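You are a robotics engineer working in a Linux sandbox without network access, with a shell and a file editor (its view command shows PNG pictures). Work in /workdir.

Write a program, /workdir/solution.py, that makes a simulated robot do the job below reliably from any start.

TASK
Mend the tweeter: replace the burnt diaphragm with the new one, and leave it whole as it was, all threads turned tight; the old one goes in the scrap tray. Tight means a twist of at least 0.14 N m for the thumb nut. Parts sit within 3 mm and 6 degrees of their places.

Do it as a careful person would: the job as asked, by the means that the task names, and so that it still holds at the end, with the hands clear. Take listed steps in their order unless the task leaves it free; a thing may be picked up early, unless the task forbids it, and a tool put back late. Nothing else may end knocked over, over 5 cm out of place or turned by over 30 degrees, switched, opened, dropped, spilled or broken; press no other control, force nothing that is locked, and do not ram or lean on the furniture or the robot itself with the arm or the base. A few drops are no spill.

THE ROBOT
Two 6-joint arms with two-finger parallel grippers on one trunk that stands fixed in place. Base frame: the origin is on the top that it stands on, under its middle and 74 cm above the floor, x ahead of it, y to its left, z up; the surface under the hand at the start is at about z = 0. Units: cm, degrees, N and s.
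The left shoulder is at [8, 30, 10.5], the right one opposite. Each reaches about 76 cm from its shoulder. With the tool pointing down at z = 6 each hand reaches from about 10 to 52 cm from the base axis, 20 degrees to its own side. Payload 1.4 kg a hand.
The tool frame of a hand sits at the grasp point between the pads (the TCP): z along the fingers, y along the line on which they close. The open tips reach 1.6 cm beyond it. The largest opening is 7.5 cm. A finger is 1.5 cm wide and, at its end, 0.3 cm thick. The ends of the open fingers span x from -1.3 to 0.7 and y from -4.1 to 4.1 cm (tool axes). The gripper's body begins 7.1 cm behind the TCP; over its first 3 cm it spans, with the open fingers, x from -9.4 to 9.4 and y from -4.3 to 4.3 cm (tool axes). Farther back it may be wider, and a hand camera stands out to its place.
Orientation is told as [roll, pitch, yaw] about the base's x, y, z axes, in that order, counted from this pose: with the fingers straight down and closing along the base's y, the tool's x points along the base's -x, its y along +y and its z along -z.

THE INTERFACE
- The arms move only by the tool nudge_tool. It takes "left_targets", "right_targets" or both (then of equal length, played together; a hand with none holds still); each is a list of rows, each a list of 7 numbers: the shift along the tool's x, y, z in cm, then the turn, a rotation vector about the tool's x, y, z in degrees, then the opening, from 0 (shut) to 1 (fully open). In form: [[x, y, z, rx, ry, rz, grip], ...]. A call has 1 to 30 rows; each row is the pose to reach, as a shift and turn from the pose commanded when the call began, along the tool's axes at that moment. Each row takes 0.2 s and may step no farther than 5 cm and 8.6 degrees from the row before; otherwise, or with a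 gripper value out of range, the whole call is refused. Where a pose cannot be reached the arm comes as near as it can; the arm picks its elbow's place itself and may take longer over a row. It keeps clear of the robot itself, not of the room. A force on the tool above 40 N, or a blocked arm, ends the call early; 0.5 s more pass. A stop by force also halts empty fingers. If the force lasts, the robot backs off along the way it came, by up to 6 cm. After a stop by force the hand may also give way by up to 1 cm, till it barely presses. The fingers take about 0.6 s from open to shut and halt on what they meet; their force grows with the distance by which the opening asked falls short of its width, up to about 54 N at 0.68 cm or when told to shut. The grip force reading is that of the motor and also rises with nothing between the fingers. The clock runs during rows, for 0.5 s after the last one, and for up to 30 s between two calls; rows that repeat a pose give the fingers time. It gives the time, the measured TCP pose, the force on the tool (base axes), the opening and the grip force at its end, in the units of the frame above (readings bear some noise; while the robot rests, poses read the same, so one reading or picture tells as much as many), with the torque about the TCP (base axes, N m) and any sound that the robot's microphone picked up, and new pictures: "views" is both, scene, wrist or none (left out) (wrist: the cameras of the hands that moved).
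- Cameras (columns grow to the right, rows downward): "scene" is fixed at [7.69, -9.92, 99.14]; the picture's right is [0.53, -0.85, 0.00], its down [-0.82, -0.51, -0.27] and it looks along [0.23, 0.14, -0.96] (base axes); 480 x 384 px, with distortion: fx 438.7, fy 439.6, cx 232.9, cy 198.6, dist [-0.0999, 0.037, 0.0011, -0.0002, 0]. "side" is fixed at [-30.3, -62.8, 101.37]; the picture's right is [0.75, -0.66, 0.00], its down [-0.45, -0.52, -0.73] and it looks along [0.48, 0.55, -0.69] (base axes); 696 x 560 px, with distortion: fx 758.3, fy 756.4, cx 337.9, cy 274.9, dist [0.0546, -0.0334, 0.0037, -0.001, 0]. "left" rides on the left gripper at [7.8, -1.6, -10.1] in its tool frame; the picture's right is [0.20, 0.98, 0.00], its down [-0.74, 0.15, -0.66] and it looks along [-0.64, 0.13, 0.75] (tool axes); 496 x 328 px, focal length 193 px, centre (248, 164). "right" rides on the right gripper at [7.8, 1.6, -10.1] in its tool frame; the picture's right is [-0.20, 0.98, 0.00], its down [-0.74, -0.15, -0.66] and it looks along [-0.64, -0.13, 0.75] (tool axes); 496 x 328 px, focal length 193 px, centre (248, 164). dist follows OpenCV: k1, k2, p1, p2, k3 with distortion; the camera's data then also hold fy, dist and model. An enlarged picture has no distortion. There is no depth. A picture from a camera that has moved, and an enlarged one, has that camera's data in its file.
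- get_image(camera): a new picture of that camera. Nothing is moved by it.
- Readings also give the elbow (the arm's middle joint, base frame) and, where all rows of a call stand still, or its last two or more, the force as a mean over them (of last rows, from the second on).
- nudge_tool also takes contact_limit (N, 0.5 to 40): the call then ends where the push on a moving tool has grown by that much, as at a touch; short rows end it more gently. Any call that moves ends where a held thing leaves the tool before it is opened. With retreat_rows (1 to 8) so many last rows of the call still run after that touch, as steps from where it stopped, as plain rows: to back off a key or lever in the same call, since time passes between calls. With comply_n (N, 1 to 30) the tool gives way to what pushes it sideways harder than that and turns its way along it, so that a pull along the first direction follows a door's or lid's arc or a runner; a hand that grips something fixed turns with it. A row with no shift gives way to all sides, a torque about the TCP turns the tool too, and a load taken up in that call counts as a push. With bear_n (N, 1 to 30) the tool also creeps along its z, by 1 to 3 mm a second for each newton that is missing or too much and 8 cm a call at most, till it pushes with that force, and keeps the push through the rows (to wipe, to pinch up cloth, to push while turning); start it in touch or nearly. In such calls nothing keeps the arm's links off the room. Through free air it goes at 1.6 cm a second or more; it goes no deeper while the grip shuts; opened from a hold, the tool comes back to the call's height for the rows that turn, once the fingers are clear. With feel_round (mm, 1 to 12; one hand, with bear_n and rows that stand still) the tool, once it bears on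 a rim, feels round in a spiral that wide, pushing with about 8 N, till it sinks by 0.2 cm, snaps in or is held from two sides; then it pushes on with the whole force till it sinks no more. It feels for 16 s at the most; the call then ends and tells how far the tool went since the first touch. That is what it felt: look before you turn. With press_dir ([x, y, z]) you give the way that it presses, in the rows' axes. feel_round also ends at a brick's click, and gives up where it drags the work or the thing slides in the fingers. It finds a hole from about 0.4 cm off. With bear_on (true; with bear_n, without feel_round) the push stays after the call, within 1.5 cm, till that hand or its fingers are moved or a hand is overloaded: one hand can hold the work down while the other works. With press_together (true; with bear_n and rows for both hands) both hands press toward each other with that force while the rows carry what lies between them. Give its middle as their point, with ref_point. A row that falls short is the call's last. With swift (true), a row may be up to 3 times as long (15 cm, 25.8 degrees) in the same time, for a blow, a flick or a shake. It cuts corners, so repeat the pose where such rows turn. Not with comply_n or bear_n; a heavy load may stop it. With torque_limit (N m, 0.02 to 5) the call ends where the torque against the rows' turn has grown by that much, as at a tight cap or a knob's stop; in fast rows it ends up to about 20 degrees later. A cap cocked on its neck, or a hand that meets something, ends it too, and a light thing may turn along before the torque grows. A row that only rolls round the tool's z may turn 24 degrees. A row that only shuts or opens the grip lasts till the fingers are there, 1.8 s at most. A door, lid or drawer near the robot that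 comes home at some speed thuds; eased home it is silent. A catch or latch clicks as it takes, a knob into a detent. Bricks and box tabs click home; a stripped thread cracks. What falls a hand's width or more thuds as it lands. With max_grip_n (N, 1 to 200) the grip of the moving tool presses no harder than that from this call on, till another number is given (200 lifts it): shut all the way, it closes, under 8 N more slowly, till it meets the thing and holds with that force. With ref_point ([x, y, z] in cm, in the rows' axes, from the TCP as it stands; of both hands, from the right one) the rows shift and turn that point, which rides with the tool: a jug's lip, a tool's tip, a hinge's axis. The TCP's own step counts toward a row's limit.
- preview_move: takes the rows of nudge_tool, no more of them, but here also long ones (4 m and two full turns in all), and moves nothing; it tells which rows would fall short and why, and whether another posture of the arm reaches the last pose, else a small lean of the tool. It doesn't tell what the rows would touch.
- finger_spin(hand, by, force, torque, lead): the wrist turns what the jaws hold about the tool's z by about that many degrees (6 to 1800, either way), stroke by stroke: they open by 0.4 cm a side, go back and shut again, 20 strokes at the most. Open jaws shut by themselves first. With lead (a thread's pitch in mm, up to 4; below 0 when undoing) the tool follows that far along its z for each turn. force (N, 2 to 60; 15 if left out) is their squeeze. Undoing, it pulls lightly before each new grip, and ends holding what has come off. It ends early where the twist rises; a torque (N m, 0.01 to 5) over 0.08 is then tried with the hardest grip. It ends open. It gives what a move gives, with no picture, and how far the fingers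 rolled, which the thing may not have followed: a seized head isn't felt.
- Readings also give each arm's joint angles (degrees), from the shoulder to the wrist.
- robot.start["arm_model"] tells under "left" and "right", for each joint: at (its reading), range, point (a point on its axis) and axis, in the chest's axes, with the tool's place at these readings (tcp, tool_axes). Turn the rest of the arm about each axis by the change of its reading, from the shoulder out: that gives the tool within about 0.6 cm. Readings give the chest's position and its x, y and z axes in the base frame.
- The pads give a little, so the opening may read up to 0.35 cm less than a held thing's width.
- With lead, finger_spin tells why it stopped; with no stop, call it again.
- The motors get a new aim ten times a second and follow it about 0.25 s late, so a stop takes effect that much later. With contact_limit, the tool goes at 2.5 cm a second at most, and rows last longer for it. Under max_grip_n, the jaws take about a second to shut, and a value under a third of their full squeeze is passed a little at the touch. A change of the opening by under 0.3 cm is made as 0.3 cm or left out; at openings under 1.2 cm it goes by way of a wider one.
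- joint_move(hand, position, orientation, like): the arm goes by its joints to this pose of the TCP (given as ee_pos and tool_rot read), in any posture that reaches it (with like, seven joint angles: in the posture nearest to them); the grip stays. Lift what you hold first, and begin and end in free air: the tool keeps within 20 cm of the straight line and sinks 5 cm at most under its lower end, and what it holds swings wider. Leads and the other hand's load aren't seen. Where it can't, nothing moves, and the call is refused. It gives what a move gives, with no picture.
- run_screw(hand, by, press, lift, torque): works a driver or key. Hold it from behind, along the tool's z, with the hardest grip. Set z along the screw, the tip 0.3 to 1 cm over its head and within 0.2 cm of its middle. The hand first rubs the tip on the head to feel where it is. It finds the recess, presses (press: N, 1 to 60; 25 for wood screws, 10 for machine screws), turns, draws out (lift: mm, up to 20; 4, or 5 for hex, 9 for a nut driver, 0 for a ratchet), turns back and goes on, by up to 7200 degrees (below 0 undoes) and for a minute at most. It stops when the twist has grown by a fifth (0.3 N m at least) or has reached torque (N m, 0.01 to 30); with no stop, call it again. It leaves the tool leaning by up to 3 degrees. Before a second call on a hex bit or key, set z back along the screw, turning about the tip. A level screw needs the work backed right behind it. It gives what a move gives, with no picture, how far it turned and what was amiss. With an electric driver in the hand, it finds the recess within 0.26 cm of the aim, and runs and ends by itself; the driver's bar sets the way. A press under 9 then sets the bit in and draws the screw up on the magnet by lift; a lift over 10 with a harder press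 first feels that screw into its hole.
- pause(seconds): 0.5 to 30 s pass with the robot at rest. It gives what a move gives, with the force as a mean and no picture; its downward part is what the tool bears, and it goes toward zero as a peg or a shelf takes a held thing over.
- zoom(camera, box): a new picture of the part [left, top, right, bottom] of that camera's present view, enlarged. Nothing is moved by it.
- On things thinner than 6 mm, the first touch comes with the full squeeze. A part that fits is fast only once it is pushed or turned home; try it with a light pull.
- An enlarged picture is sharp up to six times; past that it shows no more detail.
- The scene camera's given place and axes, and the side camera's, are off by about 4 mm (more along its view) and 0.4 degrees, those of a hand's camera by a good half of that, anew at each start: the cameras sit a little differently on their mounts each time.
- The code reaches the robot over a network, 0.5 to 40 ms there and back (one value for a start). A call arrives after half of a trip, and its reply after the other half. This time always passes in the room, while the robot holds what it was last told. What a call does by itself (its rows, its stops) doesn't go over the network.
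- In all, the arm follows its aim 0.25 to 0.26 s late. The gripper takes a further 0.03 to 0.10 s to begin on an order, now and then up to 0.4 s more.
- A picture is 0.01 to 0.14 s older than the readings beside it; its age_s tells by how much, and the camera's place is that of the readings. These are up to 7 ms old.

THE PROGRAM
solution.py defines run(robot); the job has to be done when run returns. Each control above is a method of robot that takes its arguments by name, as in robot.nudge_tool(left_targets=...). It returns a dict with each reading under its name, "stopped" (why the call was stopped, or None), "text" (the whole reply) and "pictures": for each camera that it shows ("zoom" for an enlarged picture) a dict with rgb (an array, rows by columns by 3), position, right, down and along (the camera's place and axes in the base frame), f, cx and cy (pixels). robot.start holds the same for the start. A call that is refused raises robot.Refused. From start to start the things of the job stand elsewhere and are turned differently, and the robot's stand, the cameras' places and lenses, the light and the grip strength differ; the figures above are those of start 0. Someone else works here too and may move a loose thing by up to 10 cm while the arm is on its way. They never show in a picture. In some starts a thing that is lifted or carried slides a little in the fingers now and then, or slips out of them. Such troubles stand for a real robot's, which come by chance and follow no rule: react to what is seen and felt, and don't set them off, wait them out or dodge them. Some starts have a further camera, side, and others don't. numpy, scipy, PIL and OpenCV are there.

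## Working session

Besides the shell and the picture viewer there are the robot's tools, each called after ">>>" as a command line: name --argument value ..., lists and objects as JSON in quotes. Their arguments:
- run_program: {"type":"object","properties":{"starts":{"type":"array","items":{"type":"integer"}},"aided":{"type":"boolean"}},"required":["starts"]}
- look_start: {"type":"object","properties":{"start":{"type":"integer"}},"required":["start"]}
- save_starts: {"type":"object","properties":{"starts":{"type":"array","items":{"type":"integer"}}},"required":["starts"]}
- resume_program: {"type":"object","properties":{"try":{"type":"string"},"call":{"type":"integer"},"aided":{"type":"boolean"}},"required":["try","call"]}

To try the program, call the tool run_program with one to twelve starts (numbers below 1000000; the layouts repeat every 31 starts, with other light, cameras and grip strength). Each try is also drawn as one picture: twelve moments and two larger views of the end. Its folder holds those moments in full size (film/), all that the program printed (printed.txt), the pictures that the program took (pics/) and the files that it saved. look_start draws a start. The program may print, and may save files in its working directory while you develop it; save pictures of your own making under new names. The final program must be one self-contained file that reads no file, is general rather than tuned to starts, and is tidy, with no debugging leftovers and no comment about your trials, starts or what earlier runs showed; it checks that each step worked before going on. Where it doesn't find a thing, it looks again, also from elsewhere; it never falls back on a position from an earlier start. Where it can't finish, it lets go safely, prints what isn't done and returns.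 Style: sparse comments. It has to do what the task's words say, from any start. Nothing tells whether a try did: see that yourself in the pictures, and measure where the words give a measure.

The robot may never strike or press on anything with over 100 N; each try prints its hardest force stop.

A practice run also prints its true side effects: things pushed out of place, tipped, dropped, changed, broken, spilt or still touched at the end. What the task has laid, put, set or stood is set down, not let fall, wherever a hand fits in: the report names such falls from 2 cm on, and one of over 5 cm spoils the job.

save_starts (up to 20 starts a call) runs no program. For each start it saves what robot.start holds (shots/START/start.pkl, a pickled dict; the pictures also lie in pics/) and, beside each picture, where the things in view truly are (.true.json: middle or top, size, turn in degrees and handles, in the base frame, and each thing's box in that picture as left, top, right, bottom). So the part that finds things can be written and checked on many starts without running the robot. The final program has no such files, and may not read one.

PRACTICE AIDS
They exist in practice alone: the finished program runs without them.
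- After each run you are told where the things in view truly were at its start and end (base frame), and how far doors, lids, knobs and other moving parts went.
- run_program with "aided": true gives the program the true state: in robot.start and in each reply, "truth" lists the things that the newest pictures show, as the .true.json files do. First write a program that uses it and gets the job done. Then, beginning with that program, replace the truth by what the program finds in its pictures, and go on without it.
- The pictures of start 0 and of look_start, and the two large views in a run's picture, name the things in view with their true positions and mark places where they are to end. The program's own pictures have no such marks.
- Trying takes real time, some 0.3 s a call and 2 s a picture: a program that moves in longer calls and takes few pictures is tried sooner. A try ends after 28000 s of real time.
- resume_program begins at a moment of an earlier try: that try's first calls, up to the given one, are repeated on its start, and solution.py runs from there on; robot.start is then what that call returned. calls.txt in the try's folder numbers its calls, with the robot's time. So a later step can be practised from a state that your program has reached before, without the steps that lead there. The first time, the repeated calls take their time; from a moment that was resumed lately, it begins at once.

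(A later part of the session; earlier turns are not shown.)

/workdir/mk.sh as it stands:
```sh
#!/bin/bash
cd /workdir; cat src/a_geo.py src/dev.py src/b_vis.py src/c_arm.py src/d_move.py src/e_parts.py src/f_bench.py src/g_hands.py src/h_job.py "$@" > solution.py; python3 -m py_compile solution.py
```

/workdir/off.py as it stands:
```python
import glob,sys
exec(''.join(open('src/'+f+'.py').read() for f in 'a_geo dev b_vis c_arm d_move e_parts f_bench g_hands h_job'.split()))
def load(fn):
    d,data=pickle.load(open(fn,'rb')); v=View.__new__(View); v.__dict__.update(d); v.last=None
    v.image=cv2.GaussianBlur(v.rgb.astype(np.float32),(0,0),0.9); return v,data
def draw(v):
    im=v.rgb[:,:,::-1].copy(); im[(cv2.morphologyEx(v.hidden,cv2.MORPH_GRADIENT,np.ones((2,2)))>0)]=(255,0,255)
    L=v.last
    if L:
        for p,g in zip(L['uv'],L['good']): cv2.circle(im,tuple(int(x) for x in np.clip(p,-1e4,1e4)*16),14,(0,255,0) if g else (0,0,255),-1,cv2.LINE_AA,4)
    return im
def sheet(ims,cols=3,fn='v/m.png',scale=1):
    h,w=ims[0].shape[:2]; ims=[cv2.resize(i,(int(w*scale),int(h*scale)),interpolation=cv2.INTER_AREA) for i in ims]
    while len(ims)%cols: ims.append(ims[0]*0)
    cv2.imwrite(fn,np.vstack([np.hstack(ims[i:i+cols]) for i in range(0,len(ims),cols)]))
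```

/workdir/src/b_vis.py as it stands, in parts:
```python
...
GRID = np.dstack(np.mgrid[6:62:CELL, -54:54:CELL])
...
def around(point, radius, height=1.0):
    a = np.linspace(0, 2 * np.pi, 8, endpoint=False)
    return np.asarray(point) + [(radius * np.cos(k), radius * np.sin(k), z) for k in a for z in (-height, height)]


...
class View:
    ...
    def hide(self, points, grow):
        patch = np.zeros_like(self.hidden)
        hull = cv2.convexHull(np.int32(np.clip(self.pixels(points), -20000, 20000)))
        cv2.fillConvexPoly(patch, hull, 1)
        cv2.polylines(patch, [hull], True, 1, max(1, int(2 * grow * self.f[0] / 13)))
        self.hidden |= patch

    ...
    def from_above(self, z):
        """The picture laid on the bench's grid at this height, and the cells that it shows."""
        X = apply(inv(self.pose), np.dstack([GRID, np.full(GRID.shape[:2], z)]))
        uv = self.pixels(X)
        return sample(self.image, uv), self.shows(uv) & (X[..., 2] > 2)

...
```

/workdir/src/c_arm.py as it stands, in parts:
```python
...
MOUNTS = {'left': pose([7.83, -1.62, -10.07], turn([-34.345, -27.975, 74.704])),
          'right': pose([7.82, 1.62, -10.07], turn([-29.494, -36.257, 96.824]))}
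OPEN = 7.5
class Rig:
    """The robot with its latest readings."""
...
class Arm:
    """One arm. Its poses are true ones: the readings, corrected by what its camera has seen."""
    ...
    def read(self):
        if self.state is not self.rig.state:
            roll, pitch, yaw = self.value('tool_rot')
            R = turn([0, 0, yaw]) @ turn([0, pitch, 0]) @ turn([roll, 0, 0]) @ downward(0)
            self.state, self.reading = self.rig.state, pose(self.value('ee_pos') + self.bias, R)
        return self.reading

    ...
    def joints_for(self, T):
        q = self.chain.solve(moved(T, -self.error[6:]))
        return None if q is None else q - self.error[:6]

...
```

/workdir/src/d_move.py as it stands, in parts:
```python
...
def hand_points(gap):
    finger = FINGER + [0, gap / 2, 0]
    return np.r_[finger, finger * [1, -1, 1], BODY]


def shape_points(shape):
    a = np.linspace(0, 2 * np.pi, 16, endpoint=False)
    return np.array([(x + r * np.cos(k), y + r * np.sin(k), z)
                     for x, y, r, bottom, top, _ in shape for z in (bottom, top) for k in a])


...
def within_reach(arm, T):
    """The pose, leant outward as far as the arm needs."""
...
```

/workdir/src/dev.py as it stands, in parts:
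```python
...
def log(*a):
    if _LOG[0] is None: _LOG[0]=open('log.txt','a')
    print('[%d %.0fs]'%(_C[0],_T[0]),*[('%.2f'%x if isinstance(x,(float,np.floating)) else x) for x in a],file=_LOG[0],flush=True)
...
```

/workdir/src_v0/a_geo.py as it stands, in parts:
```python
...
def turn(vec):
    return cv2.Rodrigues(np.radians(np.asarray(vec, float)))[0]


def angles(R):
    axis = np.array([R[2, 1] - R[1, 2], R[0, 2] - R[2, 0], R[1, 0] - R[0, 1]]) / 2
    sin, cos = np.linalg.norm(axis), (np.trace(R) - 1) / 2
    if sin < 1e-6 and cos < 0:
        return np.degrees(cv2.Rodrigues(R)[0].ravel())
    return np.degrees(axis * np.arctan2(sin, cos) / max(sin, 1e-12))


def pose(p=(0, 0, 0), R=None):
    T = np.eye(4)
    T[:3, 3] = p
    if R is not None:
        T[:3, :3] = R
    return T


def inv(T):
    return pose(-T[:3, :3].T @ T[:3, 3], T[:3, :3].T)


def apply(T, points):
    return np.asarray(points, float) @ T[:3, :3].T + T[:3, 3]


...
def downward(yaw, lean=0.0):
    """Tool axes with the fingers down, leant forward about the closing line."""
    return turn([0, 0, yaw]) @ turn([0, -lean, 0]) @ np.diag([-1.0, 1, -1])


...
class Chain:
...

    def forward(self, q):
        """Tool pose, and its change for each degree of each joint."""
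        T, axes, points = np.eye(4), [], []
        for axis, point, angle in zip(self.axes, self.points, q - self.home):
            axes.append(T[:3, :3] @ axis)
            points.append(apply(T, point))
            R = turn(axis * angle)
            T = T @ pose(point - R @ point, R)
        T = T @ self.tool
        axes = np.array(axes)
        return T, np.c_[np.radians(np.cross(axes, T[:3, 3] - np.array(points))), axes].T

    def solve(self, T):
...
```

```bash
cd /workdir; python3 - <<'EOF'
s=open('src/a_geo.py').read()
s=s.replace('''    def forward(self, q):
        """Tool pose, and its change for each degree of each joint."""
        T, axes, points''','''    def links(self, q):
        """Tool pose, and the axis and a point of each joint."""
        T, axes, points''')
s=s.replace('''        T = T @ self.tool
        axes = np.array(axes)
        return T, np.c_[np.radians(np.cross(axes, T[:3, 3] - np.array(points))), axes].T
''','''        return T @ self.tool, np.array(axes), np.array(points)

    def forward(self, q):
        """Tool pose, and its change for each degree of each joint."""
        T, axes, points = self.links(q)
        return T, np.c_[np.radians(np.cross(axes, T[:3, 3] - points)), axes].T
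''')
open('src/a_geo.py','w').write(s)
s=open('src/d_move.py').read()
s=s.replace('''def shape_points''','''def hide_arm(view, arm, q):
    """Mark what the arm hides in a fixed camera's picture at these joint angles."""
    T, _, joints = arm.chain.links(q)
    balls = [np.r_[around(joint, 5.5, 3), around(joint, 3, 5.5)] for joint in joints]
    for points in [*map(np.vstack, zip(balls, balls[1:])), np.r_[balls[-1], apply(T, hand_points(OPEN))]]:
        view.hide(apply(inv(view.pose), points), 0)


def shape_points''')
open('src/d_move.py','w').write(s)
EOF
cat > t.py <<'EOF'
exec(open('off.py').read())
import json
class R: pass
opts=[(35,20,20),(0,32,14),(35,34,14),(60,20,20),(85,20,20),(85,32,14),(110,22,20),(60,34,12),(-20,20,20)]
tab=[];ims=[]
for s in range(31):
    st=pickle.load(open(f'shots/{s}/start.pkl','rb')); r=R(); r.start=st; rig=Rig(r); arms=[Arm(rig,k) for k in MOUNTS]
    c=[t for t in json.load(open(f'shots/{s}/pics/000_scene.true.json'))['things'] if t['name']=='tweeter magnet'][0]['centre']
    board=(np.abs(GRID[...,0]-c[0])<14)&(np.abs(GRID[...,1]-c[1])<30)
    v=rig.lenses['scene']; row=[]
    if s<8:
        for a in arms: hide_arm(v,a,a.joints)
        v.last=None; ims.append(draw(v))
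    for b,rad,z in opts:
        v.hidden[:]=0
        for a in arms:
            bb=b*np.sign(a.chain.foot[1]); T=within_reach(a,pose(np.r_[a.chain.foot,z]+turn([0,0,bb])@[rad,0,0],downward(bb,15)))
            hide_arm(v,a,a.joints_for(T))
        row.append(v.from_above(3)[1][board].mean())
    tab.append(row)
tab=np.array(tab); print(tab.mean(0),tab.min(0)); print(np.sort(tab.max(1))); print(np.bincount(tab.argmax(1)))
import itertools
print(sorted([(round(tab[:,list(c)].max(1).mean(),3),c) for c in itertools.combinations(range(len(opts)),2)])[-4:])
sheet(ims,4,scale=.7)
EOF
python3 t.py
```

```text
[0.77 0.73 0.88 0.81 0.83 0.93 0.85 0.93 0.59] [0.24 0.52 0.58 0.22 0.24 0.57 0.34 0.62 0.33]
[0.64 0.66 0.74 0.85 0.89 0.9  0.91 0.92 0.92 0.95 0.96 0.96 0.97 0.97 0.97 0.97 0.99 0.99 0.99 0.99 0.99 0.99 0.99 1.   1.   1.   1.   1.   1.   1.   1.  ]
[ 9  0  1  0  1 18  0  2]
[(np.float64(0.931), (5, 8)), (np.float64(0.933), (1, 5)), (np.float64(0.937), (2, 5)), (np.float64(0.938), (5, 7))]
```

View /workdir/v/m.png

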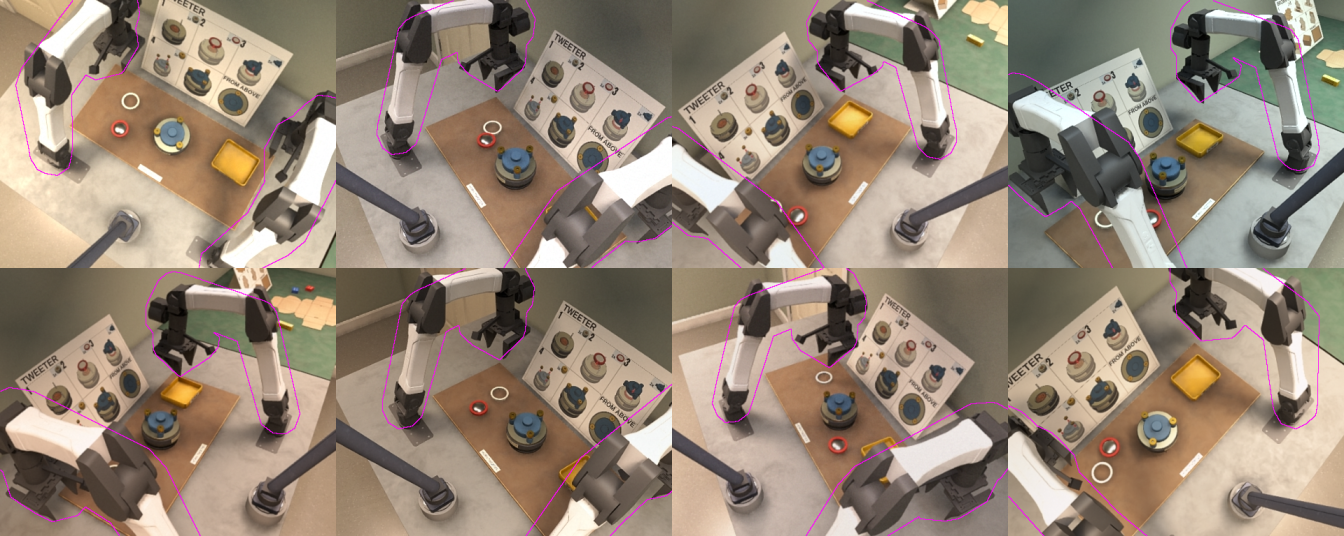

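```bash
cd /workdir; python3 - <<'EOF'
import re,glob,numpy as np
for f in sorted(glob.glob('runs/018_start*/log.txt')+glob.glob('runs/014_start*/log.txt')):
    F=[]
    for l in open(f):
        m=re.search(r'nudge_ .*? F \[(.*?)\] Tz (\S+) gap (\S+) (\S+)',l)
        if m and float(m[4])<3: F.append([*map(float,m[1].split(',')),float(m[2])])
    F=np.array(F); n=np.linalg.norm(F[:,:3],axis=1); print(f.split('/')[1],np.percentile(n,[50,95,99,100]).round(1),np.percentile(abs(F[:,3]),[50,95]).round(2),end=' | ')
EOF
echo; grep -E 'R (screw|sits|enter|felt|seated|sweep)' runs/018_start27/log.txt | cut -c1-130 | awk '!/True/ || /stopped/'; grep -h 'R sight' runs/018*/log.txt | awk '{print $6}' | sort -n | awk '{a[NR]=$1} END{print a[1],a[2],a[5],a[10],a[int(NR/10)],a[int(NR/2)],NR}';  grep -h 'R exam thumb' runs/018*/log.txt | awk '{print $8}' | sort -n | awk '{a[NR]=$1} END{print a[1],a[2],a[5],a[10],a[int(NR/2)],NR}'
```

```text
014_start0 [3.  5.6 6.6 7.7] [0.03 0.06] | 014_start10 [2.9 5.5 5.7 5.9] [0.02 0.06] | 014_start15 [3.3 6.4 7.  7.5] [0.02 0.06] | 014_start16 [2.4 4.3 5.  5.4] [0.03 0.07] | 014_start24 [3.1 5.9 7.  7.8] [0.03 0.07] | 014_start27 [2.7 4.6 4.8 5.2] [0.03 0.07] | 014_start4 [3.2 6.3 6.8 6.9] [0.02 0.06] | 014_start6 [2.6 4.9 5.8 6. ] [0.02 0.06] | 018_start0 [ 2.6  6.2  6.7 10.5] [0.02 0.07] | 018_start10 [2.8 6.2 7.3 7.7] [0.02 0.06] | 018_start13 [2.2 4.4 6.1 7.2] [0.02 0.06] | 018_start21 [3.  5.9 6.9 6.9] [0.02 0.06] | 018_start27 [2.4 4.7 6.  7. ] [0.03 0.06] | 018_start3 [ 3.1  7.3 27.  28.5] [0.03 0.08] | 
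[27 24s] R sweep thumb nut 3 10 -112.00 112.00
[73 124s] R sweep thumb nut 2 10 -112.00 112.00
[121 226s] R sweep thumb nut 1 10 -112.00 112.00
[240 402s] R enter new diaphragm [ 0.07  0.04 -0.58  0.1   0.08  4.19] [1.9 1.6 0.6]
[244 404s] R seated new diaphragm [ 0.1   0.04 -0.01  0.17  0.02  4.27]
[248 406s] R sits new diaphragm [-0.   -0.04  0.04] 0.00
[282 433s] R enter back cover [ 0.01  0.   -0.5  -0.03  0.22  0.  ] [ 1.   0.9 -1.3]
[288 438s] R seated back cover [ 0.04  0.01 -0.01 -0.1   0.48  0.07]
[292 440s] R sits back cover [ 0.04 -0.02  0.01] 0.00
[325 465s] R enter thumb nut 1 [-0.05  0.06 -0.55  1.47 -1.54 -0.  ] [1.4 0.3 2. ]
[328 467s] R seated thumb nut 1 [-0.04  0.06  0.06  1.58 -1.48  0.04]
[332 470s] R sits thumb nut 1 [-0.07 -0.    0.57] 0.00
[333 471s] R sweep thumb nut 1 10 -112.00 112.00
[362 557s] R screw thumb nut 1 True -159.02 -0.09 1.81 8.90 stopped in row 11 (right hand): the torque grew by the amoun
[365 563s] R screw thumb nut 1 False -3.91 -0.03 1.89 8.90 stopped in row 3 (right hand): the torque grew by the amount
[369 565s] R sits thumb nut 1 [ 0.02 -0.03  0.1 ] 0.00
[398 588s] R enter thumb nut 2 [-0.05  0.04 -0.61  2.49 -1.41  0.11] [2.7 2.2 2.5]
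[401 590s] R seated thumb nut 2 [-0.06  0.05 -0.01  3.34 -0.81  0.16]
[405 593s] R sits thumb nut 2 [-0.    0.06  0.43] 0.00
[406 594s] R sweep thumb nut 2 10 -112.00 112.00
[437 680s] R screw thumb nut 2 True -157.13 -0.14 1.81 8.90 stopped in row 11 (right hand): the torque grew by the amoun
[440 686s] R screw thumb nut 2 False -1.53 -0.08 1.89 8.90 stopped in row 3 (right hand): the torque grew by the amount
[444 688s] R sits thumb nut 2 [ 0.01  0.02 -0.01] 0.00
[477 715s] R enter thumb nut 3 [-0.08  0.05 -0.58  1.98 -2.55 -0.19] [2.8 2.  5.9]
[480 717s] R seated thumb nut 3 [-0.08  0.07  0.03  2.37 -2.39 -0.2 ]
[484 719s] R sits thumb nut 3 [-0.07 -0.04  0.5 ] 0.00
[485 721s] R sweep thumb nut 3 10 -112.00 112.00
[515 804s] R screw thumb nut 3 True -158.55 -0.13 1.81 8.90 stopped in row 11 (right hand): the torque grew by the amoun
[518 810s] R screw thumb nut 3 False -1.35 -0.07 1.89 8.90 stopped in row 3 (right hand): the torque grew by the amount
[522 812s] R sits thumb nut 3 [ 0.03 -0.05 -0.03] 0.00
[523 813s] R sweep thumb nut 1 10 -112.00 112.00
[532 824s] R screw thumb nut 1 False -4.66 -0.06 1.89 8.90 stopped in row 3 (right hand): the torque grew by the amount
[536 826s] R sits thumb nut 1 [ 0.06 -0.03  0.07] 0.00
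[537 828s] R sweep thumb nut 2 10 -112.00 112.00
[546 838s] R screw thumb nut 2 False -2.07 -0.16 1.89 8.90 stopped in row 3 (right hand): the torque grew by the amount
[550 841s] R sits thumb nut 2 [0.01 0.01 0.02] 0.00
[551 842s] R sweep thumb nut 3 10 -112.00 112.00
[561 854s] R screw thumb nut 3 False -1.51 -0.04 1.89 8.90 stopped in row 3 (right hand): the torque grew by the amount
[565 856s] R sits thumb nut 3 [ 0.04 -0.02  0.03] 0.00
0.73 0.74 0.76 0.78 0.82 0.91 243
0.00 0.14 0.83 0.89 0.92 59
```

```bash
cd /workdir && wc -l src/*.py && cat mk.sh blob.sh off.py && ls
```

```text
  133 src/a_geo.py
  307 src/b_vis.py
  234 src/c_arm.py
   93 src/d_move.py
   61 src/dev.py
   53 src/e_parts.py
  256 src/f_bench.py
  208 src/g_hands.py
  228 src/h_job.py
 1573 total
#!/bin/bash
cd /workdir; cat src/a_geo.py src/dev.py src/b_vis.py src/c_arm.py src/d_move.py src/e_parts.py src/f_bench.py src/g_hands.py src/h_job.py "$@" > solution.py; python3 -m py_compile solution.py
#!/bin/bash
echo "BLOB='$(base64 -w0 $1)'" > /workdir/exp/blob.py
import glob,sys
exec(''.join(open('src/'+f+'.py').read() for f in 'a_geo dev b_vis c_arm d_move e_parts f_bench g_hands h_job'.split()))
def load(fn):
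    d,data=pickle.load(open(fn,'rb')); v=View.__new__(View); v.__dict__.update(d); v.last=None
    v.image=cv2.GaussianBlur(v.rgb.astype(np.float32),(0,0),0.9); return v,data
def draw(v):
    im=v.rgb[:,:,::-1].copy(); im[(cv2.morphologyEx(v.hidden,cv2.MORPH_GRADIENT,np.ones((2,2)))>0)]=(255,0,255)
    L=v.last
    if L:
        for p,g in zip(L['uv'],L['good']): cv2.circle(im,tuple(int(x) for x in np.clip(p,-1e4,1e4)*16),14,(0,255,0) if g else (0,0,255),-1,cv2.LINE_AA,4)
    return im
def sheet(ims,cols=3,fn='v/m.png',scale=1):
    h,w=ims[0].shape[:2]; ims=[cv2.resize(i,(int(w*scale),int(h*scale)),interpolation=cv2.INTER_AREA) for i in ims]
    while len(ims)%cols: ims.append(ims[0]*0)
    cv2.imwrite(fn,np.vstack([np.hstack(ims[i:i+cols]) for i in range(0,len(ims),cols)]))
__pycache__
blob.sh
exp
mk.sh
mont.py
off.py
pics
runs
shots
show.py
solution.py
src
src_v0
start0
t.py
v
```

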